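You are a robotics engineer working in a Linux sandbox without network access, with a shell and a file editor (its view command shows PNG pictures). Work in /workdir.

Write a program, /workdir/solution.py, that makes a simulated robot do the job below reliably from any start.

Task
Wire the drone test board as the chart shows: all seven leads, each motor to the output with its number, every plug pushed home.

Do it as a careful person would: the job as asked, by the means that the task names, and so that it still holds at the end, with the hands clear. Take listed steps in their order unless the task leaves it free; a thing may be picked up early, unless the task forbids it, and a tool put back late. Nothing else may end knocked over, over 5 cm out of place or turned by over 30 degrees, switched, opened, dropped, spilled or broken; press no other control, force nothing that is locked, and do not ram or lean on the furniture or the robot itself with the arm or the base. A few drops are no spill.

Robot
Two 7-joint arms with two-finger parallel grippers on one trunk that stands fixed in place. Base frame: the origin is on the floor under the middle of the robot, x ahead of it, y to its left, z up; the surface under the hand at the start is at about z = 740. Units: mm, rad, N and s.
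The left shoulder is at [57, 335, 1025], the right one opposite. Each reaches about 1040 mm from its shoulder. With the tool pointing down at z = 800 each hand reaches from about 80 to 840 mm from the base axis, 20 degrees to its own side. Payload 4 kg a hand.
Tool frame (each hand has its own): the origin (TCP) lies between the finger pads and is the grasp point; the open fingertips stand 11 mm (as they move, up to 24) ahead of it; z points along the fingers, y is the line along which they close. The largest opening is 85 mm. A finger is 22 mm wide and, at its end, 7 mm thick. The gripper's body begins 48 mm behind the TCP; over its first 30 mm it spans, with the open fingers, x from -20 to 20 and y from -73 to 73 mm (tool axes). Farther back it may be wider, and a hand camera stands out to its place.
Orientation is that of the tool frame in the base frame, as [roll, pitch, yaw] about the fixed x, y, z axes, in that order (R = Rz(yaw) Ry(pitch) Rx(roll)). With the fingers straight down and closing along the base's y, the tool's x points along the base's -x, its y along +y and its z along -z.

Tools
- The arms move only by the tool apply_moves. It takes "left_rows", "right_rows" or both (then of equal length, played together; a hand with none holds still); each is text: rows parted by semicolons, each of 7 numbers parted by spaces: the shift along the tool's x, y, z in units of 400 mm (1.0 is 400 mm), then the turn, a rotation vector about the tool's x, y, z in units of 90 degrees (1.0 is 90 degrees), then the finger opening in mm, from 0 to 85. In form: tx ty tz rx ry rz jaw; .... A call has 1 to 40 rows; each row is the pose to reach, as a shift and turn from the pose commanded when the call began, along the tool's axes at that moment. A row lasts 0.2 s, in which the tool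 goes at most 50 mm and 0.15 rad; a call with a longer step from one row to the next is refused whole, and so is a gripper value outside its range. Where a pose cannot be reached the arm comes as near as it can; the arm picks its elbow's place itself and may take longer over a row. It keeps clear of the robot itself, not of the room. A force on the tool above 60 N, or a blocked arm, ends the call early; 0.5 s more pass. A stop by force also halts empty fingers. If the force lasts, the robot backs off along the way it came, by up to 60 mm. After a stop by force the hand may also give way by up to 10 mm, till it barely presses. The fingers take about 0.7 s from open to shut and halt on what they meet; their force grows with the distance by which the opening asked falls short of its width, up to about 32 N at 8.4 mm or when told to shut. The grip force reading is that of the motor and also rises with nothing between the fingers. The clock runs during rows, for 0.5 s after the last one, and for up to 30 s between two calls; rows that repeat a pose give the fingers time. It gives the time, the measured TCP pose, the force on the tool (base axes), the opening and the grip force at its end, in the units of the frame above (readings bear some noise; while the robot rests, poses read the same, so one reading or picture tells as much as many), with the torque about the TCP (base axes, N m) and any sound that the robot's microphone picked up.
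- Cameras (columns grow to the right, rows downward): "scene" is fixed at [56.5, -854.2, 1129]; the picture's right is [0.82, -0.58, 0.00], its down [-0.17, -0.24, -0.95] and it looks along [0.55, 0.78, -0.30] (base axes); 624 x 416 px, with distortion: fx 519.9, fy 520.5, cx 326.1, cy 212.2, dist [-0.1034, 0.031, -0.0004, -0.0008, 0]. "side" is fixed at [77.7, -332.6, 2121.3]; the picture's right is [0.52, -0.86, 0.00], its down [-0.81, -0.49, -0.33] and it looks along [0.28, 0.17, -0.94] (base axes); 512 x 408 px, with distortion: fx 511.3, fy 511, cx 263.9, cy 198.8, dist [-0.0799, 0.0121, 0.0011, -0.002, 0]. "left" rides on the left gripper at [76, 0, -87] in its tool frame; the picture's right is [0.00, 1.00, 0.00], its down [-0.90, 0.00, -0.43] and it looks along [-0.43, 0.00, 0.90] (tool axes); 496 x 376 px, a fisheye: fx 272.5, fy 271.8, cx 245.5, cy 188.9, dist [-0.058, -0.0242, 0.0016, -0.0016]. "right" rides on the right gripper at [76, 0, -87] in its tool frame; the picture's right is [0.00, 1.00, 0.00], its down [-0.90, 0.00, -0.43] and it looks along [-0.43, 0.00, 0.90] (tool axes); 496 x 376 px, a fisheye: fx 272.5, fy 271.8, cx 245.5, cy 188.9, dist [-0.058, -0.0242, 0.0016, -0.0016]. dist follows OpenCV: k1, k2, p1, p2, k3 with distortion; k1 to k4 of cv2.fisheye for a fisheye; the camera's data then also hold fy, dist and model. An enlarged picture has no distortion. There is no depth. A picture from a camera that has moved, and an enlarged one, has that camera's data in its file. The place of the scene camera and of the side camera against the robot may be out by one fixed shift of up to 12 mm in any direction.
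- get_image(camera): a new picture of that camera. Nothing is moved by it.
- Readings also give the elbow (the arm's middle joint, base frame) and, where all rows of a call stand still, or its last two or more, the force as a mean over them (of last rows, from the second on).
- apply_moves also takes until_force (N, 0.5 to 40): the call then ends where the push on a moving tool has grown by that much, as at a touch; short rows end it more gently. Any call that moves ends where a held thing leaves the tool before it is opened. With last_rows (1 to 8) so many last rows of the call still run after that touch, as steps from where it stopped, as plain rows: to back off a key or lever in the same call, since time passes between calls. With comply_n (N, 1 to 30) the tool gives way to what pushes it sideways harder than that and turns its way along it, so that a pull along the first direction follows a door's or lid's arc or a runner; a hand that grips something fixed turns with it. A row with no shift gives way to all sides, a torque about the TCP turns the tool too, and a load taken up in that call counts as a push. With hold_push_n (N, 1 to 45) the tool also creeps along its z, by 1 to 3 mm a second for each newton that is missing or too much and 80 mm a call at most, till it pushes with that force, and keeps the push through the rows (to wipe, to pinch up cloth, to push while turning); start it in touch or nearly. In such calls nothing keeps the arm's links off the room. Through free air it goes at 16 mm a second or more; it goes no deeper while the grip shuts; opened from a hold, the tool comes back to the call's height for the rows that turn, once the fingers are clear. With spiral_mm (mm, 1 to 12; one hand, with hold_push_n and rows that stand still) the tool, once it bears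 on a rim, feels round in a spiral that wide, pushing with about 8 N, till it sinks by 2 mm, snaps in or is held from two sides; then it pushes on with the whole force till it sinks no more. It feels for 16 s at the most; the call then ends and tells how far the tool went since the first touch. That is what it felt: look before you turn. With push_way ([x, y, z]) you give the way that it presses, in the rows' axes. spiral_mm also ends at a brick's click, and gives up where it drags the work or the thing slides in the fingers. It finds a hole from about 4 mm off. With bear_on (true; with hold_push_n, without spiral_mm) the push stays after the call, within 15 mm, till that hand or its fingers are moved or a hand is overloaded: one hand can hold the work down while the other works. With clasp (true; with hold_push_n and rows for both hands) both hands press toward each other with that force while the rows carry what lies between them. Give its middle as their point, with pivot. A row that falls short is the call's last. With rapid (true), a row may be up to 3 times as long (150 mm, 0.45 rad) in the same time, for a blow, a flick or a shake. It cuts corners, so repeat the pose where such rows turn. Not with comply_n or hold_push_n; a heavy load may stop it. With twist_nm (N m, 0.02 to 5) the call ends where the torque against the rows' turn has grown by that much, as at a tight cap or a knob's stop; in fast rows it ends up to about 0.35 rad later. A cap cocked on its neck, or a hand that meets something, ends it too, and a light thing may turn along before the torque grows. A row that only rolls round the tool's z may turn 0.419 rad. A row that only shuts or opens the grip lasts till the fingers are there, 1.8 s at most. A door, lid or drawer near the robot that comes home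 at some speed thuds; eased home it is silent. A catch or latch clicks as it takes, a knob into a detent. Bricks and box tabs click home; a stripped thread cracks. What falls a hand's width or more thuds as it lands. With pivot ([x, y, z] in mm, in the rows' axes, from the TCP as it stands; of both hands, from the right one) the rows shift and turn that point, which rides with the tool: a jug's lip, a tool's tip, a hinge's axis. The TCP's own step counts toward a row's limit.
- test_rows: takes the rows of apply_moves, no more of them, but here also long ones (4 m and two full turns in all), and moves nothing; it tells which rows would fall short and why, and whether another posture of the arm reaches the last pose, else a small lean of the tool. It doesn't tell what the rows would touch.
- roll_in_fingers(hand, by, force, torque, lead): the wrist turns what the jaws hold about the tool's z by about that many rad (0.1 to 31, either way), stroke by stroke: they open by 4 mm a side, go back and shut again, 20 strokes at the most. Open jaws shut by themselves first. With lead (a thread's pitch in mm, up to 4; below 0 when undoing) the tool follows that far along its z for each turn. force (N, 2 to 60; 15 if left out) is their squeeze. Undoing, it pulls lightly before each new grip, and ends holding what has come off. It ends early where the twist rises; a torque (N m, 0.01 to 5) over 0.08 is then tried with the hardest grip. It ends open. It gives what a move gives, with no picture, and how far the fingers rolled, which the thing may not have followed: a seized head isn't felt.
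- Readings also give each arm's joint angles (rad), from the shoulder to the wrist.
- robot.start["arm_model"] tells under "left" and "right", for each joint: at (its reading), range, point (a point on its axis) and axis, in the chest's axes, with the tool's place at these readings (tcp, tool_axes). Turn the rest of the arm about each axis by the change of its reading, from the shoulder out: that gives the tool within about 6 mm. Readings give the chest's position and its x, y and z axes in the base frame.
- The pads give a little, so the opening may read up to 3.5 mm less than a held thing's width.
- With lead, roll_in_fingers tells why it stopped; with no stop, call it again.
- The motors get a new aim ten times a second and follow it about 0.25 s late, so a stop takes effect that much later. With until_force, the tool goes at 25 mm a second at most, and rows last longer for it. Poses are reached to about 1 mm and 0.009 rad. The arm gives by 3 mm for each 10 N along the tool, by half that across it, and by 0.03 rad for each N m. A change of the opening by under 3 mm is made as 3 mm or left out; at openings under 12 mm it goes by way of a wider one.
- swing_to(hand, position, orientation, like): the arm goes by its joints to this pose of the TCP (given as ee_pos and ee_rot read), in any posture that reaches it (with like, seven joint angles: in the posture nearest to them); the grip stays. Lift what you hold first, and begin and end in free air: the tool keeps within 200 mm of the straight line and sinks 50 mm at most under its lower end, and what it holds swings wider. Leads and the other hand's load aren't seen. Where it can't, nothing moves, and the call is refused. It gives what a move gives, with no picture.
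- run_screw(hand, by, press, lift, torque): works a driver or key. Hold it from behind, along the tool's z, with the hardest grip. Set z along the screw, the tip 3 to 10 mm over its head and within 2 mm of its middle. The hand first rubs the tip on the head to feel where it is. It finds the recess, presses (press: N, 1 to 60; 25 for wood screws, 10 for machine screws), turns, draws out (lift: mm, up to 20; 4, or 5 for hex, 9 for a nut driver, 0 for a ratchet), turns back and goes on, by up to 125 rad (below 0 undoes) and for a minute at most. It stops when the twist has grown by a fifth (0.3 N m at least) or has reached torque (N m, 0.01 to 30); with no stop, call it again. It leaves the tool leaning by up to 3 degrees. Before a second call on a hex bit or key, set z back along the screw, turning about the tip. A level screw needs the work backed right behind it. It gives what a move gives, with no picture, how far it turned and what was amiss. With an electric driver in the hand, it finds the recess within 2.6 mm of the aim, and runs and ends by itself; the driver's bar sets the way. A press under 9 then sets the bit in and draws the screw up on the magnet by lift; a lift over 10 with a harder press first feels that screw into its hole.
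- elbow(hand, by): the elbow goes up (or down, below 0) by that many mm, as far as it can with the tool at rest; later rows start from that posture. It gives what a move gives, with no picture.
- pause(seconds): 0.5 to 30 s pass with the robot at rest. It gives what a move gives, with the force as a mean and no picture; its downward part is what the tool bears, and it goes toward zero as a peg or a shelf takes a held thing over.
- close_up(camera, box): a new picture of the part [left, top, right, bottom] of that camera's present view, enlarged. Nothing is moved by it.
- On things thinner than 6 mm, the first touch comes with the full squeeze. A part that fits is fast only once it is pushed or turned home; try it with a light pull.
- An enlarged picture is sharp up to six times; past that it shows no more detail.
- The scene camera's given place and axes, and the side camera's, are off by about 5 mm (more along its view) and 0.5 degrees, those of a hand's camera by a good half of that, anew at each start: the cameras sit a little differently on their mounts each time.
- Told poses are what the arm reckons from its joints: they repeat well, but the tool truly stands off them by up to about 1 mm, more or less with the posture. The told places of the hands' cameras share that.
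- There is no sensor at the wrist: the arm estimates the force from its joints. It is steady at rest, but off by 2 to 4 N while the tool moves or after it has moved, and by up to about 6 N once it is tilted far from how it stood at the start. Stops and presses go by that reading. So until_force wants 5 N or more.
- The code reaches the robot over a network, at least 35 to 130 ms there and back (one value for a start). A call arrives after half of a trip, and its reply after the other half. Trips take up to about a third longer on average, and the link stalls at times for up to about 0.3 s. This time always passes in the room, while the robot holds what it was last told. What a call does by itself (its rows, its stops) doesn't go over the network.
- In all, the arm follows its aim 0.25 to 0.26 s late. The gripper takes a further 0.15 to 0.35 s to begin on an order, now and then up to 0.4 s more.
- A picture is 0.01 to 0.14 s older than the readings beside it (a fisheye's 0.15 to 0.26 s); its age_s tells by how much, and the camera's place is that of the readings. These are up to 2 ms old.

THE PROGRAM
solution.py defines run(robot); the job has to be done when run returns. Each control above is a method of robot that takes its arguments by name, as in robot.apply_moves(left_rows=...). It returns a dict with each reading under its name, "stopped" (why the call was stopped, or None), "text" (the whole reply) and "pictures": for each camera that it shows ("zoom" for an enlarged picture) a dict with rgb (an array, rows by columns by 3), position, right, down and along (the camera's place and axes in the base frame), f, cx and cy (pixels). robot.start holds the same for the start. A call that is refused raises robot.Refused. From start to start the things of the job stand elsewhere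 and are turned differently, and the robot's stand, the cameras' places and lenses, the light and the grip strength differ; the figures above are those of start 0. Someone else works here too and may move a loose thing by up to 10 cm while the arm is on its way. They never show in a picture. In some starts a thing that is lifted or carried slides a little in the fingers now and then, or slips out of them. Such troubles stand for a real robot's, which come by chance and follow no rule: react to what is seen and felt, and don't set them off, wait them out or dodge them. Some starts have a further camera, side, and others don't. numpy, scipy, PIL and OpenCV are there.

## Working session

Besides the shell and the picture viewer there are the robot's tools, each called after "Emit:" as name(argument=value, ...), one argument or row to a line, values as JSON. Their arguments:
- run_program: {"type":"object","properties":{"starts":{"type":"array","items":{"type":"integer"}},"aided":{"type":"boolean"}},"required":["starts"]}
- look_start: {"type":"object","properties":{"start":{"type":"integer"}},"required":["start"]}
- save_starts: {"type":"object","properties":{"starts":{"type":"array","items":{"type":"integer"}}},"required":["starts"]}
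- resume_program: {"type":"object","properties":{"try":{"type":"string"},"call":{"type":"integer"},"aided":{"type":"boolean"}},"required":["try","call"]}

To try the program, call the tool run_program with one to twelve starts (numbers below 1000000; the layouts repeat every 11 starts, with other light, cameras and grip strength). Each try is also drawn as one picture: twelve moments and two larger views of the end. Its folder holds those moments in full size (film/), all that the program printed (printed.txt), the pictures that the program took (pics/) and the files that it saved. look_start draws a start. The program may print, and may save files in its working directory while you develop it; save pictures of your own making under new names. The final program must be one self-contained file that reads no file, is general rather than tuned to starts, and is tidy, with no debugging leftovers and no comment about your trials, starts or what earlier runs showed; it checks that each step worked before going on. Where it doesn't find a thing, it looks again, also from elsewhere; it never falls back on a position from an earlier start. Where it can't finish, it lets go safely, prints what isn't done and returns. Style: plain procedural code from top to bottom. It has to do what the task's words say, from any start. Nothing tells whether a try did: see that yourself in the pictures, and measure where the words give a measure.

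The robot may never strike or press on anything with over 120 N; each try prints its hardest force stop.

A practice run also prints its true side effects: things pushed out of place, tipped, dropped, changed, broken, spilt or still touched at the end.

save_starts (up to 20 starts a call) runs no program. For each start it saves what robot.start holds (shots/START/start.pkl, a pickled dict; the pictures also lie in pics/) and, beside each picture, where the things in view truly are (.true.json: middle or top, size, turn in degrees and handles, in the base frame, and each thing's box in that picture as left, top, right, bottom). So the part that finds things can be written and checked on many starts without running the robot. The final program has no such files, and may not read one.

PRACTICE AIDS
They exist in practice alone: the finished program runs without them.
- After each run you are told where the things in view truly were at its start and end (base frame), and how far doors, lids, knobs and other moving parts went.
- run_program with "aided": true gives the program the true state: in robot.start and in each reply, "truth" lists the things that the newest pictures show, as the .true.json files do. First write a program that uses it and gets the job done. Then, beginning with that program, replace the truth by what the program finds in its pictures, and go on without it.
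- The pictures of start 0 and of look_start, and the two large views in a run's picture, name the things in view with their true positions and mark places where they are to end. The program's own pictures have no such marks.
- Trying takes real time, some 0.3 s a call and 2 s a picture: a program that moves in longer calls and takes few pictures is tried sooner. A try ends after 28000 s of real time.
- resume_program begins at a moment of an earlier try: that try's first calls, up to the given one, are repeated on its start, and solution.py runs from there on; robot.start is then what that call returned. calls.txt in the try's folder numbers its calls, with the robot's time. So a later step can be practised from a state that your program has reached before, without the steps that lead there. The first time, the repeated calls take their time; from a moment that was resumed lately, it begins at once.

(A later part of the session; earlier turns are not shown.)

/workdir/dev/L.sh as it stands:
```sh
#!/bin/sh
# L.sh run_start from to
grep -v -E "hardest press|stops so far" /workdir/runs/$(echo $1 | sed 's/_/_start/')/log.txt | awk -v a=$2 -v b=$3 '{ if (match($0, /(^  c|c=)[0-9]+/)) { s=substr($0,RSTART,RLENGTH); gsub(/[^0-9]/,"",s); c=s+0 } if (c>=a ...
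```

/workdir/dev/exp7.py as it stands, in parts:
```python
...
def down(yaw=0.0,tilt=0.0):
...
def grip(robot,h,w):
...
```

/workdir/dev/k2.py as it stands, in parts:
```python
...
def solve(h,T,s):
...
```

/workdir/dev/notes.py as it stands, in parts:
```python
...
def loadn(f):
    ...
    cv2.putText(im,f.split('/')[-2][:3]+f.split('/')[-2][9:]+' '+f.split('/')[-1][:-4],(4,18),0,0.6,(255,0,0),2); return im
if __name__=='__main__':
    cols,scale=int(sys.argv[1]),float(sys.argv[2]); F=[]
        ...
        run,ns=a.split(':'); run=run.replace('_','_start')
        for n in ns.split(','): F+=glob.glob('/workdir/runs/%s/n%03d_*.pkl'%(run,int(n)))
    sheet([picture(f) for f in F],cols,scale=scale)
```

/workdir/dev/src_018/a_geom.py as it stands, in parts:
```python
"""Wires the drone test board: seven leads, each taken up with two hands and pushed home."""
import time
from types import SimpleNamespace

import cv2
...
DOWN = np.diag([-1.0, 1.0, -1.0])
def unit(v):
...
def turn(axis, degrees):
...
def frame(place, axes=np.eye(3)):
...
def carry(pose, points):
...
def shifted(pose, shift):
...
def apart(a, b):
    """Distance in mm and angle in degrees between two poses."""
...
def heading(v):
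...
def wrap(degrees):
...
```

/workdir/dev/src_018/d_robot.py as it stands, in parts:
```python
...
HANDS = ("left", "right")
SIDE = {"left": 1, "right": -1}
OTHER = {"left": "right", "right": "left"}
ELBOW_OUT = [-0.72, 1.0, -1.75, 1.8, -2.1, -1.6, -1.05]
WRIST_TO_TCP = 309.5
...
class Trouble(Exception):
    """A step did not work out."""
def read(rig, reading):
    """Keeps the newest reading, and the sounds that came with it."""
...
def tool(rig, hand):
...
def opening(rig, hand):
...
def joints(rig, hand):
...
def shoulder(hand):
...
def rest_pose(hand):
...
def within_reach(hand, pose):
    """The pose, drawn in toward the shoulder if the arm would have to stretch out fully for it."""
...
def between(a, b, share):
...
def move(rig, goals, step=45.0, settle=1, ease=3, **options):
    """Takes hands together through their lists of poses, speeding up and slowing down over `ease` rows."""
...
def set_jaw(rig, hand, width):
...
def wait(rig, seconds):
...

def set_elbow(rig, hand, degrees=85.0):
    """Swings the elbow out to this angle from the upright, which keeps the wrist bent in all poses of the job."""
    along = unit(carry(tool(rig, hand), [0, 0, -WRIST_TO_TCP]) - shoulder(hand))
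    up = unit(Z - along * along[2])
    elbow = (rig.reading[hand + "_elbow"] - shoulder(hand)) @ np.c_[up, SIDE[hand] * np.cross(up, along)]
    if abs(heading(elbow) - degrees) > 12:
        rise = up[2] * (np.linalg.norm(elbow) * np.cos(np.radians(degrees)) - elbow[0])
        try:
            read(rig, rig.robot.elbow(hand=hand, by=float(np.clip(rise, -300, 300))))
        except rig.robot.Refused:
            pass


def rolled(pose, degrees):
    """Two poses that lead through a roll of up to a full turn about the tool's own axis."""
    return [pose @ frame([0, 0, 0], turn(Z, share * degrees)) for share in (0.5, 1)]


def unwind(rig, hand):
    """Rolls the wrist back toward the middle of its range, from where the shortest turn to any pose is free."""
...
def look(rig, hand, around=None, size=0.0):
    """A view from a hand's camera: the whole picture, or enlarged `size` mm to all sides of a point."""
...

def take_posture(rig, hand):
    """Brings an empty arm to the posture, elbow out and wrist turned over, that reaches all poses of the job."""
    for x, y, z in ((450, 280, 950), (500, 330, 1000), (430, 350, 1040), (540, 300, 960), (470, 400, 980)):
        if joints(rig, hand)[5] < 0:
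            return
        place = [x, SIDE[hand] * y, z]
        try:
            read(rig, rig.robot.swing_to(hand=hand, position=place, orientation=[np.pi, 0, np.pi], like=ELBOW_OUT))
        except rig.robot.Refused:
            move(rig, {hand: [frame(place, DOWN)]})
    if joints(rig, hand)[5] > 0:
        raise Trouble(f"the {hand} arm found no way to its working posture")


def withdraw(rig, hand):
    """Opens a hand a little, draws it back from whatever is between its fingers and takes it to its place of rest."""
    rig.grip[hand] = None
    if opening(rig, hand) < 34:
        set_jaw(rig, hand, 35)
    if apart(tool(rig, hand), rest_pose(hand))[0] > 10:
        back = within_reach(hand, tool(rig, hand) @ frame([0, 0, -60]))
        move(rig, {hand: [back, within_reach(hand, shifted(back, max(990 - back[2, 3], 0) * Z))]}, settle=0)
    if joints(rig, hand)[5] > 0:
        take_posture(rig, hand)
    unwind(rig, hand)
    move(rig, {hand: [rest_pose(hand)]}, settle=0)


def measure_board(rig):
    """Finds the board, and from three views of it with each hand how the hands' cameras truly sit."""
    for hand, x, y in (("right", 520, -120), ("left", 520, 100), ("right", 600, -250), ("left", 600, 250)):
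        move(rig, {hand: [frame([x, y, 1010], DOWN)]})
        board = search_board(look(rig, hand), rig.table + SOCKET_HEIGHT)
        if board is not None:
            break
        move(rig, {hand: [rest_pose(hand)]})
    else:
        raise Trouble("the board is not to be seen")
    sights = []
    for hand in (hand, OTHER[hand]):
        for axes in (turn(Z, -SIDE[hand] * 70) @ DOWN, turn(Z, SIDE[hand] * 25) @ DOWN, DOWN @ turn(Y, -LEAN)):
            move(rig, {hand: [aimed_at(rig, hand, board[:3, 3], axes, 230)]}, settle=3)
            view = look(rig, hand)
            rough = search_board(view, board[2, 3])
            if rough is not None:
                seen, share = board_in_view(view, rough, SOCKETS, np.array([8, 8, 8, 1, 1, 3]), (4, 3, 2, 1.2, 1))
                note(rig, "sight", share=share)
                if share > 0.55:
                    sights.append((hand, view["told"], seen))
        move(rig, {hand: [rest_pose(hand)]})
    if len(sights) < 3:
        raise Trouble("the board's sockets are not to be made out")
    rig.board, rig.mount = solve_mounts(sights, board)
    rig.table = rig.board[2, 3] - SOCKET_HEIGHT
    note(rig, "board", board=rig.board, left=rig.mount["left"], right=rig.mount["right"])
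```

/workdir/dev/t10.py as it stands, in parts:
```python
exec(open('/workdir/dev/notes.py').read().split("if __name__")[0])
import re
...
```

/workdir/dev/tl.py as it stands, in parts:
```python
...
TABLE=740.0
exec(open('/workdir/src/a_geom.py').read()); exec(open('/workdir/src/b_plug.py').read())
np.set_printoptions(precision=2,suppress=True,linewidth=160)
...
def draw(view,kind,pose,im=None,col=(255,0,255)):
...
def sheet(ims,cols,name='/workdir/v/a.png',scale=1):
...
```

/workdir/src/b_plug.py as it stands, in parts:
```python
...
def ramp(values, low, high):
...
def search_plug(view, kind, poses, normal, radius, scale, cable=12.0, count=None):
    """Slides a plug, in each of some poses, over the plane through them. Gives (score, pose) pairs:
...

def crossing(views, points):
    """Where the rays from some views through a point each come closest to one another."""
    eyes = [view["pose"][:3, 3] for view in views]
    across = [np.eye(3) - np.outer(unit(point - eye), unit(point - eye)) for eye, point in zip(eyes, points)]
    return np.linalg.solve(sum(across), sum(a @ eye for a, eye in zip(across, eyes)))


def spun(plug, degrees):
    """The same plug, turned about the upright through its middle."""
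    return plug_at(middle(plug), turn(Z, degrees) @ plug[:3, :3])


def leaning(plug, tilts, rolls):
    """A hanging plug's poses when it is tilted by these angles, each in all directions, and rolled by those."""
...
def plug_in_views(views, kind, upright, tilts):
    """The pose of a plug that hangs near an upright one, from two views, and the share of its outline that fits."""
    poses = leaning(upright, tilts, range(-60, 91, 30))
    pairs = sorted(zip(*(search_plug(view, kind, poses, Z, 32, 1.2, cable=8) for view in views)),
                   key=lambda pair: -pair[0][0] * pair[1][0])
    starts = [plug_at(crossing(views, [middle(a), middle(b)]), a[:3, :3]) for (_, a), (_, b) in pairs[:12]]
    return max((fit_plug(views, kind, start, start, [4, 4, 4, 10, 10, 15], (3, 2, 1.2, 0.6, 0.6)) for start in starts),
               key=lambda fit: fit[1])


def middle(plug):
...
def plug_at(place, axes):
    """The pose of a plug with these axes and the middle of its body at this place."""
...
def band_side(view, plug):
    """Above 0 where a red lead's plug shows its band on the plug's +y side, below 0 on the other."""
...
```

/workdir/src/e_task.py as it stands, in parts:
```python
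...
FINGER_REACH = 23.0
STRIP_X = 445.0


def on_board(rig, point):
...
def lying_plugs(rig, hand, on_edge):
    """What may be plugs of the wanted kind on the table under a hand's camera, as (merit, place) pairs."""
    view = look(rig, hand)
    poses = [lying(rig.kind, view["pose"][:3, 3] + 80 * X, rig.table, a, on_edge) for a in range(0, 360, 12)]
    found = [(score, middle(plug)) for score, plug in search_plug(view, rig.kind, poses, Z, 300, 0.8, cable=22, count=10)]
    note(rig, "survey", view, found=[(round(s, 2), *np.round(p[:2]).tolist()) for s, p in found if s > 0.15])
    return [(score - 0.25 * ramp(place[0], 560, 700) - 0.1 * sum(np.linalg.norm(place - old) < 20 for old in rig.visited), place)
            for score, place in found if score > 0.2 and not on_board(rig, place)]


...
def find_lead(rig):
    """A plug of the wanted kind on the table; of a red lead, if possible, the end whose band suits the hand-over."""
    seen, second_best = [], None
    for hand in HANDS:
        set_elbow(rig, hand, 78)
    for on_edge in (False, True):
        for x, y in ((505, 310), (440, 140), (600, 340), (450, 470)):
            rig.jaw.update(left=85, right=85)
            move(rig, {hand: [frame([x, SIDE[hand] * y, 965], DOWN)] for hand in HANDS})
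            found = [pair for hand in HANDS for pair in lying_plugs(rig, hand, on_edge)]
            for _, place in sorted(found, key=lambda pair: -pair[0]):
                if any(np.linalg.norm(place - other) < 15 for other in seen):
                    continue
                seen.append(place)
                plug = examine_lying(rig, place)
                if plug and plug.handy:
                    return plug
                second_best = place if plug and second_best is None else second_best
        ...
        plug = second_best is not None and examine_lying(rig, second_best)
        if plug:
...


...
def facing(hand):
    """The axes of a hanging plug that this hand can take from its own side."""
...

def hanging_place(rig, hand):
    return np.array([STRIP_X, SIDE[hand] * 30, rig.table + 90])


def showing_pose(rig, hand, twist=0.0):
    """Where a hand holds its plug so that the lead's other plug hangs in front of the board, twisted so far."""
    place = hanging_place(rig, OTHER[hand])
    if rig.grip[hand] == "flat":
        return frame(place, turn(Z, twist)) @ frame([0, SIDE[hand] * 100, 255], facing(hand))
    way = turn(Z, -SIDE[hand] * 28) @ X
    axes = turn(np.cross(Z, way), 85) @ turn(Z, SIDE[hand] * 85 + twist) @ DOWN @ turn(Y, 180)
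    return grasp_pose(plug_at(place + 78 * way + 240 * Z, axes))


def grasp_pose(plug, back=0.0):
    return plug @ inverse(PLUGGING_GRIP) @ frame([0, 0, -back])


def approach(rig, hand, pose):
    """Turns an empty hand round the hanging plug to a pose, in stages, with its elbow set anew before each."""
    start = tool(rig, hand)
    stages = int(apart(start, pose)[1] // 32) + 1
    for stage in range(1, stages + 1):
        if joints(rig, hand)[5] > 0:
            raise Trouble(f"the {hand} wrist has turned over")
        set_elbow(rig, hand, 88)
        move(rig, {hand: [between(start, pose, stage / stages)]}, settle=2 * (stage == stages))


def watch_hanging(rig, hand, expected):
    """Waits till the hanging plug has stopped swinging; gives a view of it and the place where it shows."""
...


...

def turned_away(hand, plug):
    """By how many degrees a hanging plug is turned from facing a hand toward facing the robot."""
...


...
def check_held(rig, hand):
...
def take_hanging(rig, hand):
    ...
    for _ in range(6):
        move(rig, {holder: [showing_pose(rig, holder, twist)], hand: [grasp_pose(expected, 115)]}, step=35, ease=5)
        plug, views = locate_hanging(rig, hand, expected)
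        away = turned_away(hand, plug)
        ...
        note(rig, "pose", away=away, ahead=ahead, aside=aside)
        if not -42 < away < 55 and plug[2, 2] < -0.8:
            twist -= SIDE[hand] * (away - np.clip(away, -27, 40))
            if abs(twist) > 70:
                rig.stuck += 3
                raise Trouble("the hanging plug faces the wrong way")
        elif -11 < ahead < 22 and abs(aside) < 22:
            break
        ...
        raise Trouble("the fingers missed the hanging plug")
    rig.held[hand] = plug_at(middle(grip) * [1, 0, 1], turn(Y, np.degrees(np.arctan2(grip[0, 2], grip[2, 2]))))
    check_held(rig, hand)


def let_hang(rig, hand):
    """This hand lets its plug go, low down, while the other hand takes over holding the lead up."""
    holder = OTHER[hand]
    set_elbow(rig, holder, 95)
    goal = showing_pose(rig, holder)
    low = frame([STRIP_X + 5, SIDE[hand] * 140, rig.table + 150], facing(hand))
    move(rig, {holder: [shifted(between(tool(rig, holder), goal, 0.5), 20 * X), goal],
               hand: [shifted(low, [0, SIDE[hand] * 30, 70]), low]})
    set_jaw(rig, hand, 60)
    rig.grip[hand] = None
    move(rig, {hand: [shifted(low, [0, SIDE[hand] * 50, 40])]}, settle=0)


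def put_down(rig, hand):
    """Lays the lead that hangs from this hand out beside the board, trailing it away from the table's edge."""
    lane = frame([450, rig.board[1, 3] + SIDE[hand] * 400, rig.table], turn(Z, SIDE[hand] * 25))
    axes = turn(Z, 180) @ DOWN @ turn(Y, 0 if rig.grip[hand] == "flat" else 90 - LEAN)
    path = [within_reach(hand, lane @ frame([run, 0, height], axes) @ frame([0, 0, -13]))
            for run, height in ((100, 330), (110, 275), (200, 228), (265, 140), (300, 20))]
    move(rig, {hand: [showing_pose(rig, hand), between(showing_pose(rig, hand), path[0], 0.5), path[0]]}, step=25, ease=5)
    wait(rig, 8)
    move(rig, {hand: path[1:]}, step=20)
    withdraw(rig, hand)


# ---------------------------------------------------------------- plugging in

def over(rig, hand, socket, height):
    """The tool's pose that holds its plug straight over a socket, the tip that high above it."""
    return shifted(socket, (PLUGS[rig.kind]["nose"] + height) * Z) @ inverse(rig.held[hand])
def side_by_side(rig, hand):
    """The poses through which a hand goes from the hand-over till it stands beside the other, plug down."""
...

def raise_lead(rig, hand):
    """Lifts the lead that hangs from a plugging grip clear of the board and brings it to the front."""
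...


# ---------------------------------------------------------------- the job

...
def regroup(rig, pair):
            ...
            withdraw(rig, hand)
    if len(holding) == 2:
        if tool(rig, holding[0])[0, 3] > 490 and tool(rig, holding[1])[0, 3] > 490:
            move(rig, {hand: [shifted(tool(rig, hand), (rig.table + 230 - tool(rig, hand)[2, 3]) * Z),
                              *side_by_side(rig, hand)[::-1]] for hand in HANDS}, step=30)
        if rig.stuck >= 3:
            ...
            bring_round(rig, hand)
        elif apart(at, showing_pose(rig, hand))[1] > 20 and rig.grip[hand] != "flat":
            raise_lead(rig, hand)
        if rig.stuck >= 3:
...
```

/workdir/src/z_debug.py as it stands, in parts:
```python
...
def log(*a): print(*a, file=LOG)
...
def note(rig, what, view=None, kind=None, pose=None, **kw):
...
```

View /workdir/v/a.png

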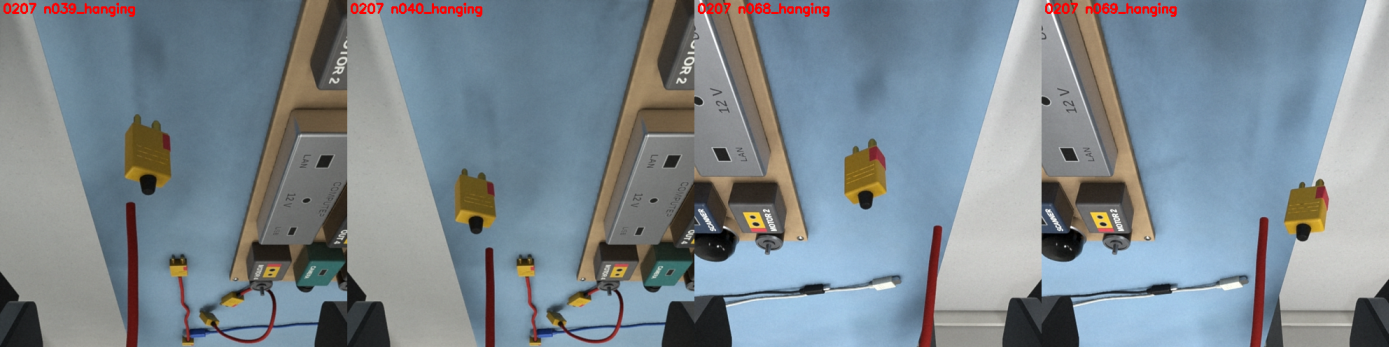

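```bash
cd /workdir; python3 - <<'E'
import re,glob,collections
C=collections.Counter()
for f in sorted(glob.glob('runs/01[68]_start*/log.txt')+glob.glob('runs/020_start*/log.txt')):
    seq=[]
    for l in open(f):
        m=re.search(r'c=(\d+) hanging (\w+).*swing=([\d.]+)',l)
        if m: seq.append((m[1],m[2],float(m[3])))
        elif l.startswith('n') or 'TROUBLE' in l:
            if seq:
                C[len(seq)]+=1
                if len(seq)>=3: print(f.split('/')[1],seq[0][:2],[round(s[2]) for s in seq])
            seq=[]
print(C)
E
dev/L.sh 020_7 160 176 150
```

```text
018_start3 ('208', 'black') [6, 6, 1]
020_start6 ('675', 'red') [47, 42, 65, 3, 0]
020_start7 ('175', 'red') [45, 44, 45, 45, 48, 43, 45, 58]
020_start7 ('211', 'red') [49, 49, 43, 48, 58, 42]
020_start7 ('239', 'red') [48, 43, 42, 42, 43, 57, 45, 44]
020_start7 ('313', 'red') [90, 55, 52, 50, 47, 52, 51, 47]
020_start9 ('435', 'red') [69, 61, 49, 46, 56, 46, 45, 47]
020_start9 ('471', 'red') [52, 42, 29, 0]
Counter({1: 404, 2: 67, 8: 4, 3: 1, 5: 1, 6: 1, 4: 1})
 c160 t=284.3 r [420.6 -68. 917.9] q=[2.2 -1.8 -0.7 -0.7] sw=58 w=85.1
n030 t=284.3 c=161 second red at [445.6 -23.6 830.2] axis [-0. -0.02 -1. ] yaw 89 TRUE [2.4 0.6 -0.8] tilt 1/1 share=0.9 band=1.92
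t=284.3 c=161 pose away=0.54 ahead=-0.87 aside=-0.12
 c162 t=286.5 elbow 'right', 'by': -134.77732279304405} r [420.8 -67.6 917.1] q=[2.2 -1.6 -1.2 -0.8] sw=88 w=85.1
 c163 t=288.8 r [445.6 -58.5 894. ] q=[1.9 -1.8 -1.3 0. ] sw=100 w=60.4
n031 t=288.8 c=164 closer red at [445.6 -23.5 830.2] axis [-0. -0.01 -1. ] yaw 89 TRUE [2.5 0.6 -0.8] tilt 1/1 share=0.93
 c165 t=290.7 r [445.6 -30.4 845.8] q=[1.9 -1.7 -1.2 0. ] sw=98 w=60.4
 c166 t=292.5 r [445.5 -30.4 845.9] q=[1.9 -1.7 -1.2 0. ] sw=98 w=20.7
n032 t=292.5 c=167 held red at [445.9 -22.5 829.8] axis [0. -0.02 -1. ] yaw 90 TRUE [3.5 -0.1 -1.1] tilt 1/1 share=0.83 moved=[0.1 0.3 0.6 0.4 0. 0. ]
 c168 t=296.7 l [450.6 141.1 890.2] q=[1.8 -2.2 -1.3 0.3] sw=56 w=20.7 | r [502.1 53.9 1070.4] q=[2.3 -0.4 -0.9 0.5] sw=91 w=20.7
 c169 t=298.1 l [450.6 141.1 890.1] q=[1.8 -2.2 -1.3 0.3] sw=57 w=59.7
 c170 t=299.5 l [449.7 190.3 929.6] q=[1.8 -2.3 -1.4 0.4] sw=57 w=59.7
 c171 t=302.1 l [445.3 96.9 942.6] q=[1.9 -2.3 -1. 0.4] sw=73 w=85.1 | r [502.2 52.9 1071.4] q=[2.3 -0.4 -0.9 0.5] sw=91 w=20.7
 c172 t=308.7 pause {'seconds': 6.0} 
n033 t=308.7 c=175 hanging red at [431. 58. 829.5] axis [0. 0. -1.] yaw -90 TRUE [-8. 4. -2.5] tilt 3/0 swing=44.73 score=0.42
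 c176 t=318.4 pause {'seconds': 8.0} 
```

```bash
cd /workdir; mkdir -p dev/src_020 && cp src/*.py dev/src_020/; cat > dev/t11.py <<'E'
exec(open('/workdir/dev/notes.py').read().split("if __name__")[0])
import re
def hanging_in(view, kind, expected, radius, nears=(0, 35, 70, -30)):
    way = unit(view["pose"][:3, 3] - middle(expected))
    return max((found for nearer in nears for found in search_plug(view, kind, leaning(shifted(expected, nearer * way), (0, 25, 50), (0, 60, 120)), Z, radius, 1.0, cable=8)), key=lambda f: f[0])
ims=[]
for a in sys.argv[1:]:
    run,ns=a.split(':'); run=run.replace('_','_start')
    for n in ns.split(','):
        f=glob.glob('/workdir/runs/%s/n%03d_*.pkl'%(run,int(n)))[0]; d=loadn(f); v=d['view']
        side=np.sign(v['pose'][1,3]); e=plug_at([445,side*30,830],turn(Z,-side*90)@DOWN)
        t=time.time(); s,p=hanging_in(v,d['kind'],e,95); print(a[:6],n,d['kind'],'%.2f -> %.2f'%(d['kw']['score'],s),middle(p),'%.1fs'%(time.time()-t))
        im=draw(v,d['kind'],p); cv2.putText(im,'%s %.2f'%(n,s),(4,24),0,0.9,(255,0,0),2); ims.append(im)
sheet(ims,6,scale=0.45)
E
python3 dev/t11.py 020_6:52,76,232,186 020_7:101,263,362,250 020_8:81,129,155,328,339,358 020_10:104,144,171,181
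```

```text
020_6: 52 red 0.21 -> 0.37 [479.05   7.76 852.56] 1.1s
020_6: 76 red 0.27 -> 0.28 [446.55 -66.76 852.55] 1.1s
020_6: 232 white 0.36 -> 0.45 [455.84 -43.92 810.64] 1.1s
020_6: 186 white 0.25 -> 0.31 [507.53  48.96 810.69] 1.1s
020_7: 101 red 0.21 -> 0.29 [447.86 -10.71 874.19] 1.1s
020_7: 263 white 0.32 -> 0.33 [486.18  -7.37 811.19] 1.1s
020_7: 362 red 0.21 -> 0.25 [416.23  42.01 810.75] 1.1s
020_7: 250 white 0.25 -> 0.25 [386. 120. 830.] 1.1s
020_8: 81 red 0.35 -> 0.35 [421.  70. 830.] 1.1s
020_8: 129 red 0.41 -> 0.42 [429.33  47.32 874.14] 1.0s
020_8: 155 red 0.20 -> 0.21 [410.45   5.24 874.25] 1.1s
020_8: 328 red 0.26 -> 0.25 [406. -51. 830.] 1.1s
020_8: 339 red 0.26 -> 0.46 [431.13   2.12 852.12] 1.1s
020_8: 358 red 0.23 -> 0.28 [421.39  23.54 873.87] 1.1s
020_10 104 red 0.23 -> 0.38 [430.49  94.07 874.46] 1.1s
020_10 144 red 0.15 -> 0.27 [490.85   4.03 874.51] 1.1s
020_10 171 red 0.29 -> 0.38 [436.65 -69.11 852.14] 1.1s
020_10 181 red 0.15 -> 0.23 [489.49  -0.19 874.31] 1.0s
```

View /workdir/v/a.png

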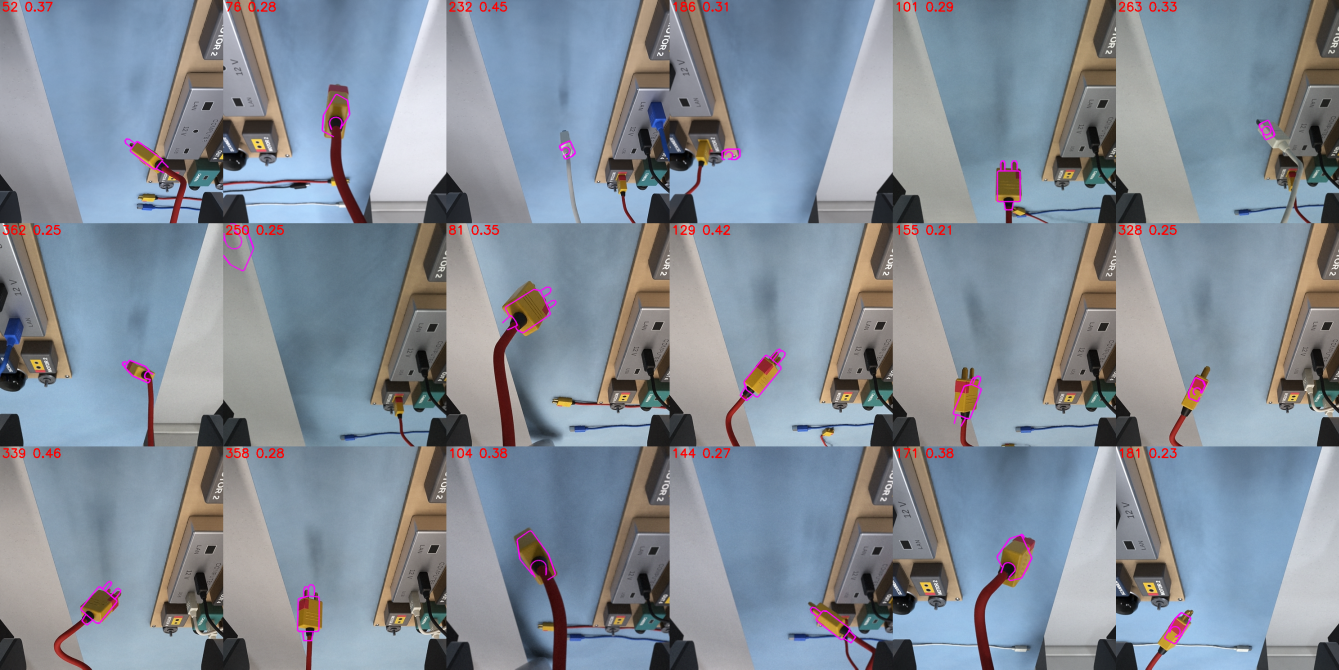

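```bash
cd /workdir; python3 - <<'E'
import re
p='src/e_task.py'; s=open(p).read()
def cut(s,a,b,new):
    i=s.index(a); j=s.index(b,i); return s[:i]+new+s[j:]
s=cut(s,'def hanging_place(','def grasp_pose(','''def hanging_place(rig, hand):
    """Where this hand takes the plug that hangs from the other."""
    return np.array([STRIP_X, SIDE[hand] * 30, rig.table + (90 if rig.grip[OTHER[hand]] == "flat" else 170)])


def upturned(hand, tilt):
    """A plugging grip whose plug points upward but for this tilt, counted from the plug that hangs from it."""
    way = turn(Z, -SIDE[hand] * 28) @ X
    axes = turn(np.cross(Z, way), tilt) @ turn(Z, SIDE[hand] * 85)
    return grasp_pose(plug_at(0.9 * tilt * way + (288 - tilt ** 2 / 150) * Z, axes))


def passage(rig, hand):
    """The pose through which a hand turns its plug up or down without straightening its wrist."""
    return shifted(upturned(hand, 85), [STRIP_X, -SIDE[hand] * 30, rig.table + 90])


def showing_pose(rig, hand, twist=0.0):
    """Where a hand holds its plug so that the lead's other plug hangs in front of the board, twisted so far."""
    place = frame(hanging_place(rig, OTHER[hand]), turn(Z, -SIDE[hand] * twist))
    return place @ (frame([0, SIDE[hand] * 100, 255], facing(hand)) if rig.grip[hand] == "flat" else upturned(hand, 25))


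def points_down(rig, hand):
    return tool(rig, hand)[2, 2] < -0.4


''')
s=cut(s,'def watch_hanging(','def turned_away(','''def hanging_spots(rig, view, expected):
    """What may be the hanging plug in a view, as (score, pose) pairs; it is looked for at several distances."""
    way = unit(view["pose"][:3, 3] - middle(expected))
    return [found for nearer in (-20, 20, 60, 100) for found in search_plug(
        view, rig.kind, leaning(shifted(expected, nearer * way), (0, 25, 50), (0, 60, 120)), Z, 105 - nearer / 3, 1.0, 8, 3)]


def watch_hanging(rig, hand, expected):
    """Waits till the hanging plug has stopped swinging; gives a view of it and the spots where it may be."""
    seconds = 6.0
    for _ in range(6):
        wait(rig, seconds)
        views = []
        for _ in range(3):
            views.append(look(rig, hand, middle(expected), 100))
            time.sleep(0.2)
        spots = hanging_spots(rig, views[0], expected)
        score, rough = max(spots, key=lambda spot: spot[0])
        places = [middle(search_plug(view, rig.kind, [rough], Z, 40, 1.4, cable=8)[0][1]) for view in views]
        swing = np.linalg.norm(np.ptp(places, axis=0))
        note(rig, "hanging", views[0], rig.kind, rough, swing=swing, score=score)
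        if swing < 2.5:
            return views[2], spots
        seconds = float(np.clip(3 * np.log(swing / 1.5), 2, 8))
    raise Trouble("the hanging plug does not come to rest")


def locate_hanging(rig, hand, expected):
    """The pose of the hanging plug from views from two sides, and these views."""
    first, spots = watch_hanging(rig, hand, expected)
    approach(rig, hand, grasp_pose(spun(expected, SIDE[hand] * 28), STANDBY))
    second = look(rig, hand, middle(expected), 100)
    matches = []
    for score, plug in hanging_spots(rig, second, expected):
        for first_score, first_plug in spots:
            place, miss = crossing([first, second], [middle(first_plug), middle(plug)])
            doubt = (miss / 5) ** 2 + sum(np.sum((place - middle(p)) ** 2) for p in (first_plug, plug)) / 70 ** 2
            if place[2] > rig.table + 60 and np.linalg.norm(place - middle(expected)) < 130:
                matches.append((score * first_score * np.exp(-doubt), place))
    merit, place = max(matches, key=lambda match: match[0], default=(0, None))
    note(rig, "wide", second, merit=merit, place=place)
    if merit < 0.005:
        raise Trouble("the hanging plug is not to be seen")
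    upright, views = plug_at(place, expected[:3, :3]), [first, look(rig, hand, place, 45)]
    plug, share = plug_in_views(views, rig.kind, upright, (0,))
    if share < 0.75:
        plug, share = plug_in_views(views, rig.kind, upright, (0, 16, 32, 48, 64, 80))
    band = sum(band_side(view, plug) for view in views)
    note(rig, "second", views[1], rig.kind, plug, share=share, band=band)
    if share < 0.5:
        raise Trouble("the hanging plug's pose is not to be made out")
    backwards = band < 0 if rig.kind == "red" else abs(wrap(turned_away(hand, plug) + 5)) > 90
    return plug @ frame([0, 0, 0], turn(Z, 180 * backwards)), views


''')
s=s.replace('''hand: [grasp_pose(expected, 115)]}, step=35, ease=5)
''','''hand: [grasp_pose(expected, STANDBY)]}, step=35, ease=5)
''')
s=s.replace('''        if not -42 < away < 55 and plug[2, 2] < -0.8:
            twist -= SIDE[hand] * (away - np.clip(away, -27, 40))
            if abs(twist) > 70:
                rig.stuck += 3
                raise Trouble("the hanging plug faces the wrong way")
''','''        if not -35 < away < 50 and plug[2, 2] < -0.8:
            wanted = twist + np.clip(away, -10, 25) - away
            twist = np.clip(wanted, -45, 70)
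            if abs(wanted - twist) > 22:
                rig.stuck += 3
                raise Trouble("the hanging plug faces the wrong way")
''')
s=s.replace('''grip[2, 2]))))
    check_held(rig, hand)
''','''grip[2, 2]))))
    check_held(rig, hand)
    turn_down(rig, holder)


def turn_down(rig, hand):
    """If this hand holds its plug upward, turns it down again, while the other hand follows with the other plug."""
    if not points_down(rig, hand):
        other = OTHER[hand]
        goal = side_by_side(rig, other)[0]
        move(rig, {hand: [shifted(showing_pose(rig, hand), -20 * Z)], other: [shifted(between(tool(rig, other), goal, 0.5), 20 * Z)]},
             settle=0)
        set_elbow(rig, hand, 85)
        move(rig, {hand: [passage(rig, hand), side_by_side(rig, hand)[0]], other: [goal, goal]}, settle=0)
''')
s=cut(s,'    goal = showing_pose(rig, holder)\n    low','    set_jaw(rig, hand, 60)\n    rig.grip[hand] = None','''    midway = passage(rig, holder)
    low = frame([STRIP_X + 5, SIDE[hand] * 135, rig.table + 225], facing(hand))
    move(rig, {holder: [shifted(between(tool(rig, holder), midway, 0.5), 20 * X), midway, showing_pose(rig, holder)],
               hand: [shifted(low, [0, SIDE[hand] * 35, 0]), shifted(low, [0, SIDE[hand] * 35, -30]), low]})
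''')
s=cut(s,'def put_down(','# ---------------------------------------------------------------- plugging in','''def put_down(rig, hand):
    """Lays the lead that hangs from this hand out beside the board, trailing it away from the table's edge."""
    if not points_down(rig, hand):
        move(rig, {hand: [showing_pose(rig, hand), passage(rig, hand), in_front(rig, hand)]}, step=30, settle=0)
    lane = frame([450, rig.board[1, 3] + SIDE[hand] * 370, rig.table], turn(Z, SIDE[hand] * 10))
    path = [within_reach(hand, lane @ frame([run, 0, height], turn(Z, 180) @ DOWN))
            for run, height in ((100, 340), (110, 280), (190, 230), (250, 140), (270, 45))]
    corner = frame([STRIP_X + 40, SIDE[hand] * 300, rig.table + 345], facing(hand))
    move(rig, {hand: [corner, between(corner, path[0], 0.5), path[0]]}, step=25, ease=5)
    wait(rig, 8)
    with suppress(Trouble):
        move(rig, {hand: path[1:]}, step=20)
    withdraw(rig, hand)


''')
s=cut(s,'def raise_lead(','# ---------------------------------------------------------------- the job','''def in_front(rig, hand):
    """Where a plugging grip holds a lead up in front of the board, plug down."""
    return grasp_pose(frame([STRIP_X + 20, SIDE[hand] * 40, rig.table + 330], facing(hand)))


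def raise_lead(rig, hand):
    """Lifts the lead that hangs from a plugging grip clear of the board, brings it to the front and turns the plug up."""
    at = tool(rig, hand)
    if points_down(rig, hand):
        set_elbow(rig, hand, 90)
        move(rig, {hand: [within_reach(hand, shifted(at, (rig.table + 400 - at[2, 3]) * Z)), in_front(rig, hand)]}, step=25, settle=0)
        set_elbow(rig, hand, 95)
    move(rig, {hand: [passage(rig, hand)] * (at[2, 2] < 0.4) + [showing_pose(rig, hand)]}, step=25, settle=0)


''')
s=s.replace('''    if len(holding) == 2:
        if tool(rig, holding[0])[0, 3] > 490''','''    if len(holding) == 2:
        for hand in HANDS:
            turn_down(rig, hand)
        if tool(rig, holding[0])[0, 3] > 490''')
s=s.replace('''        elif apart(at, showing_pose(rig, hand))[1] > 20 and rig.grip[hand] != "flat":
''','''        elif rig.grip[hand] != "flat":
''')
s=s.replace('STRIP_X = 445.0\n','STRIP_X = 445.0\nSTANDBY = 140.0\n')
s=s.replace('''    for hand in HANDS:
        set_elbow(rig, hand, 78)
    for on_edge''','''    for hand in HANDS:
        take_posture(rig, hand)
        set_elbow(rig, hand, 78)
    for on_edge''')
s=s.replace('''    return [(score - 0.25 * ramp(place[0], 560, 700) - 0.1 * sum(np.linalg.norm(place - old) < 20 for old in rig.visited), place)
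            for score, place in found if score > 0.2 and not on_board(rig, place)]''','''    way = view["pose"][:3, 3]
    return [(score - 0.25 * ramp(place[0], 560, 700) - 0.1 * sum(np.linalg.norm(place - old) < 20 for old in rig.visited), place)
            for score, place in found if score > 0.2 and not any(
                on_board(rig, place + (eye - place) * height / (eye[2] - rig.table)) for height in (0, 30, 60))]'''.replace('way = view','eye = view'))
open(p,'w').write(s)

p='src/b_plug.py'; s=open(p).read()
s=cut(s,'def crossing(','def spun(','''def crossing(views, points):
    """Where the rays from two views through a point each come closest to one another, and how far from them that is."""
    eyes = [view["pose"][:3, 3] for view in views]
    across = [np.eye(3) - np.outer(unit(point - eye), unit(point - eye)) for eye, point in zip(eyes, points)]
    place = np.linalg.solve(sum(across), sum(a @ eye for a, eye in zip(across, eyes)))
    return place, np.linalg.norm(across[0] @ (place - eyes[0]))


''')
s=s.replace('crossing(views, [middle(a), middle(b)]), a','crossing(views, [middle(a), middle(b)])[0], a').replace('search_plug(view, kind, poses, Z, 32, 1.2, cable=8) for view in views','search_plug(view, kind, poses, Z, 20, 1.2, cable=8) for view in views')
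open(p,'w').write(s)

p='src/a_geom.py'; s=open(p).read(); s=s.replace('import time\n','import time\nfrom contextlib import suppress\n'); open(p,'w').write(s)

p='src/d_robot.py'; s=open(p).read()
s=cut(s,'def set_elbow(','def rolled(','''def elbow_circle(rig, hand):
    """The elbow's place on its circle round the line from shoulder to wrist, upward and outward, and the circle's slope."""
    along = unit(carry(tool(rig, hand), [0, 0, -WRIST_TO_TCP]) - shoulder(hand))
    up = unit(Z - along * along[2])
    return (rig.reading[hand + "_elbow"] - shoulder(hand)) @ np.c_[up, SIDE[hand] * np.cross(up, along)], up[2]


def set_elbow(rig, hand, degrees=85.0):
    """Swings the elbow out to this angle from the upright, which keeps the wrist bent in all poses of the job."""
    elbow, slope = elbow_circle(rig, hand)
    if abs(heading(elbow) - degrees) > 12:
        rise = slope * (np.linalg.norm(elbow) * np.cos(np.radians(degrees)) - elbow[0])
        with suppress(rig.robot.Refused):
            read(rig, rig.robot.elbow(hand=hand, by=float(np.clip(rise, -300, 300))))


def in_posture(rig, hand):
    """Whether an arm has its elbow out and its wrist turned over and bent downward."""
    return joints(rig, hand)[4] < -0.8 and joints(rig, hand)[5] < 0 and heading(elbow_circle(rig, hand)[0]) > 25


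''')
s=cut(s,'def take_posture(','def measure_board(','''def take_posture(rig, hand):
    """Brings an empty arm to the posture that reaches all poses of the job."""
    for x, y, z in ((450, 280, 950), (500, 330, 1000), (430, 350, 1040), (540, 300, 960), (470, 400, 980)):
        if in_posture(rig, hand):
            return
        place = [x, SIDE[hand] * y, z]
        try:
            read(rig, rig.robot.swing_to(hand=hand, position=place, orientation=[np.pi, 0, np.pi], like=ELBOW_OUT))
        except rig.robot.Refused:
            with suppress(Trouble):
                move(rig, {hand: [frame(place, DOWN)]})
    if not in_posture(rig, hand):
        raise Trouble(f"the {hand} arm found no way to its working posture")


def withdraw(rig, hand):
    """Opens a hand a little, draws it back from whatever is between its fingers and takes it to its place of rest."""
    rig.grip[hand] = None
    if opening(rig, hand) < 34:
        set_jaw(rig, hand, 35)
    if apart(tool(rig, hand), rest_pose(hand))[0] > 10:
        back = within_reach(hand, tool(rig, hand) @ frame([0, 0, -60]))
        with suppress(Trouble):
            move(rig, {hand: [back, within_reach(hand, shifted(back, max(990 - back[2, 3], 0) * Z))]}, settle=0)
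    take_posture(rig, hand)
    unwind(rig, hand)
    move(rig, {hand: [rest_pose(hand)]}, settle=0)


''')
open(p,'w').write(s)
E
cat > dev/two.py <<'E'

CHART = CHART[NUM[0]:NUM[1]] if False else [CHART[i] for i in (0, 2, 5)]
E
./build.sh dev/two.py
```

```text
(no output)
```

Emit:
run_program(
  starts=[6,9],
  aided=true,
)

```text
start 6: the program ran to its end; ended at 508 s after 266 calls; force stops 0; side effects: none; picture: runs/021_start6/film.png
truly, at the start (base frame, mm): red power lead middle [645.0, 238.0, 743.0]; yellow power plug middle [505.0, 204.0, 745.0], turned -73.0 degrees; yellow power plug middle [788.0, 257.0, 745.0], turned -86.0 degrees; red power lead middle [557.0, -303.0, 743.0]; yellow power plug middle [413.0, -304.0, 745.0], turned -90.0 degrees; yellow power plug middle [701.0, -302.0, 745.0], turned -90.0 degrees; red power lead middle [576.0, 240.0, 746.0]; yellow power plug middle [433.0, 253.0, 745.0], turned -90.0 degrees; yellow power plug middle [715.0, 205.0, 746.0], turned -109.0 degrees; red power lead middle [675.0, -354.0, 743.0]; yellow power plug middle [531.0, -340.0, 745.0], turned -95.0 degrees; yellow power plug middle [818.0, -367.0, 745.0], turned -95.0 degrees; black barrel lead middle [657.0, 305.0, 743.0]; black barrel plug middle [517.0, 273.0, 745.0], turned -77.0 degrees; black barrel plug middle [797.0, 338.0, 745.0], turned -77.0 degrees; blue network lead middle [680.0, -420.0, 744.0]
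truly, at the end (base frame, mm): red power lead middle [680.0, -132.0, 859.0]; yellow power plug middle [659.0, -106.0, 789.0], turned 90.0 degrees; yellow power plug middle [659.0, -178.0, 789.0], turned 90.0 degrees; red power lead middle [557.0, -303.0, 743.0]; yellow power plug middle [413.0, -304.0, 745.0], turned -90.0 degrees; yellow power plug middle [701.0, -302.0, 745.0], turned -90.0 degrees; red power lead middle [576.0, 264.0, 743.0]; yellow power plug middle [433.0, 255.0, 745.0], turned -85.0 degrees; yellow power plug middle [720.0, 269.0, 745.0], turned -87.0 degrees; red power lead middle [675.0, -354.0, 743.0]; yellow power plug middle [531.0, -340.0, 745.0], turned -95.0 degrees; yellow power plug middle [818.0, -367.0, 745.0], turned -95.0 degrees; black barrel lead middle [609.0, -47.0, 866.0]; black barrel plug middle [553.0, -50.0, 789.0], turned 90.0 degrees; black barrel plug middle [637.0, -50.0, 789.0], turned 91.0 degrees; blue network lead middle [680.0, -420.0, 744.0]
hub 12 V to computer 12 V: the left hand ended 43 mm and 0 degrees short of its goal
All seven leads are plugged in.

start 9: the program ran to its end; ended at 218 s after 98 calls; force stops 0; side effects: ib power four a is still touched; picture: runs/021_start9/film.png
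truly, at the start (base frame, mm): red power lead middle [564.0, 193.0, 743.0]; yellow power plug middle [420.0, 203.0, 745.0], turned -94.0 degrees; yellow power plug middle [708.0, 184.0, 745.0], turned -94.0 degrees; red power lead middle [644.0, -325.0, 743.0]; yellow power plug middle [500.0, -309.0, 745.0], turned -96.0 degrees; yellow power plug middle [787.0, -342.0, 745.0], turned -96.0 degrees; red power lead middle [634.0, 213.0, 743.0]; yellow power plug middle [490.0, 218.0, 745.0], turned -92.0 degrees; yellow power plug middle [777.0, 208.0, 745.0], turned -92.0 degrees; red power lead middle [581.0, -350.0, 743.0]; yellow power plug middle [437.0, -348.0, 745.0], turned -91.0 degrees; yellow power plug middle [725.0, -352.0, 745.0], turned -91.0 degrees; black barrel lead middle [697.0, 292.0, 743.0]; black barrel plug middle [553.0, 293.0, 745.0], turned -90.0 degrees; black barrel plug middle [840.0, 291.0, 745.0], turned -90.0 degrees; blue network lead middle [647.0, -425.0, 744.0]
truly, at the end (base frame, mm): red power lead middle [564.0, 193.0, 743.0]; yellow power plug middle [420.0, 203.0, 745.0], turned -94.0 degrees; yellow power plug middle [708.0, 184.0, 745.0], turned -94.0 degrees; red power lead middle [644.0, -325.0, 743.0]; yellow power plug middle [500.0, -309.0, 745.0], turned -96.0 degrees; yellow power plug middle [787.0, -342.0, 745.0], turned -96.0 degrees; red power lead middle [634.0, 213.0, 743.0]; yellow power plug middle [490.0, 218.0, 745.0], turned -92.0 degrees; yellow power plug middle [777.0, 208.0, 745.0], turned -92.0 degrees; red power lead middle [456.0, 45.0, 1058.0]; yellow power plug middle [465.0, 39.0, 1194.0], turned 3.0 degrees; yellow power plug middle [444.0, 48.0, 918.0], turned -49.0 degrees; black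 barrel lead middle [697.0, 292.0, 743.0]; black barrel plug middle [553.0, 293.0, 745.0], turned -90.0 degrees; black barrel plug middle [840.0, 291.0, 745.0], turned -90.0 degrees; blue network lead middle [647.0, -425.0, 744.0]
OUT 1 to MOTOR 1: the left hand ended 127 mm and 1 degrees short of its goal
OUT 1 to MOTOR 1: the left hand ended 129 mm and 1 degrees short of its goal
OUT 1 to MOTOR 1: the left hand ended 129 mm and 1 degrees short of its goal
FAILED TypeError("can't multiply sequence by non-int of type 'numpy.bool'")
```

```bash
cd /workdir; dev/L.sh 021_6 40 76 175 | grep -v "^n0.. .* \(closer\|held\)"; echo; dev/L.sh 021_9 52 75 175 | grep -A2 -B3 "out of reach" | head -24
```

```text
n006 t=89.4 c=40 second red at [445.4 -23.4 830.1] axis [0. -0.02 -1. ] yaw 89 TRUE [0.6 1.4 -0.9] tilt 1/1 share=0.81 band=1.77
t=89.4 c=40 pose away=0.77 ahead=-1.14 aside=0.08
 c41 t=92.7 elbow 'right', 'by': -109.25225119239762} r [406.5 -101.6 964.2] q=[2.2 -1.8 -1.2 -0.6] sw=87 w=85.2
 c42 t=94.9 r [445. -58.8 893.1] q=[1.9 -1.8 -1.2 0. ] sw=96 w=60.4
 c44 t=96.9 r [445.3 -30. 846.6] q=[1.9 -1.7 -1.2 -0. ] sw=95 w=60.4
 c45 t=98.5 r [445.4 -30.1 846.7] q=[1.9 -1.7 -1.2 -0. ] sw=95 w=20.8
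 c47 t=104.1 l [450.2 133.6 966.8] q=[1.6 -2.3 -1.4 0.3] sw=57 w=20.8 | r [460.5 31.2 1180.2] q=[2.1 1.1 -0.5 0.5] sw=120 w=21.2
 c48 t=105.5 l [450.4 134. 965.1] q=[1.6 -2.3 -1.4 0.3] sw=57 w=59.6
 c49 t=107.0 l [448.9 185.5 1005.1] q=[1.6 -2.4 -1.5 0.5] sw=57 w=59.6
 c50 t=109.4 l [445.7 110.9 1044.3] q=[1.7 -2.5 -1.2 0.5] sw=74 w=85.2 | r [460.2 30.4 1180.4] q=[2.1 1.2 -0.6 0.3] sw=110 w=20.8
 c51 t=116.0 pause {'seconds': 6.0} 
n009 t=116.0 c=54 hanging red at [426.9 11.1 896.7] axis [0. 0. -1.] yaw -90 swing=32.61 score=0.37
 c55 t=126.9 pause {'seconds': 8.0} 
n010 t=126.9 c=58 hanging red at [431.8 11.1 896.7] axis [0. 0. -1.] yaw -90 swing=0.0 score=0.63
 c59 t=130.2 elbow 'left', 'by': -53.007125167261705} l [445.6 110.9 1044.2] q=[1.7 -2.3 -1.3 0.3] sw=88 w=85.2
 c60 t=132.4 l [406.5 102.2 1044.8] q=[2. -2.2 -1. -0.3] sw=66 w=85.2
n011 t=132.4 c=61 wide None merit=0.16 place=[433.08 30.57 912.75]
n012 t=132.4 c=62 second red at [432.7 31.7 914. ] axis [-0.12 -0.15 -0.98] yaw -103 TRUE [1.5 -0.8 0.9] tilt 11/11 share=0.86 band=1.53
t=132.4 c=62 pose away=-13.33 ahead=10.13 aside=5.05
 c63 t=136.1 elbow 'left', 'by': -77.25198926326638} l [406.5 102. 1044.8] q=[2. -2.2 -1. -0.3] sw=67 w=85.2
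 c64 t=137.7 l [427.5 89. 1007.3] q=[1.9 -2.2 -1.1 0.1] sw=86 w=60.4
 c65 t=139.7 l [448.2 76.1 968.2] q=[1.7 -2.3 -1.3 0.6] sw=97 w=60.4
 c67 t=141.8 l [435.6 40.2 929.4] q=[1.8 -2.2 -1.2 0.5] sw=96 w=60.4
 c68 t=143.7 l [435.8 40.2 929.4] q=[1.8 -2.2 -1.2 0.5] sw=96 w=20.8
 c70 t=145.3 l [448. 68. 954.8] q=[1.8 -2.2 -1.2 0.4] sw=92 w=20.8 | r [459.2 30.8 1160.7] q=[2.1 1.3 -0.8 0.2] sw=103 w=20.8
 c71 t=146.8 elbow 'right', 'by': 94.18807183367737} r [459.3 30.7 1160.7] q=[2.1 1.3 -1. 0.1] sw=85 w=20.8
 c72 t=152.7 l [460.1 94.9 940.4] q=[1.8 -2.1 -1.1 0.3] sw=87 w=20.8 | r [460.2 -94.6 940.7] q=[1.9 -0.7 0.9 -1.3] sw=4 w=21.2
 c73 t=156.7 l [502.7 87.9 980. ] q=[1.9 -1.9 -1.1 -1.7] sw=37 w=21.2 | r [503. -88.4 979.7] q=[2. -0.7 0.6 -3. ] sw=-44 w=21.2
 c76 t=159.7 l [653.9 -107.1 862.3] q=[1.1 -1.7 -1.2 -1.5] sw=48 w=21.2 | r [627.1 -278.9 875. ] q=[2. -1.4 0.5 -2. ] sw=-31 w=21.2
```

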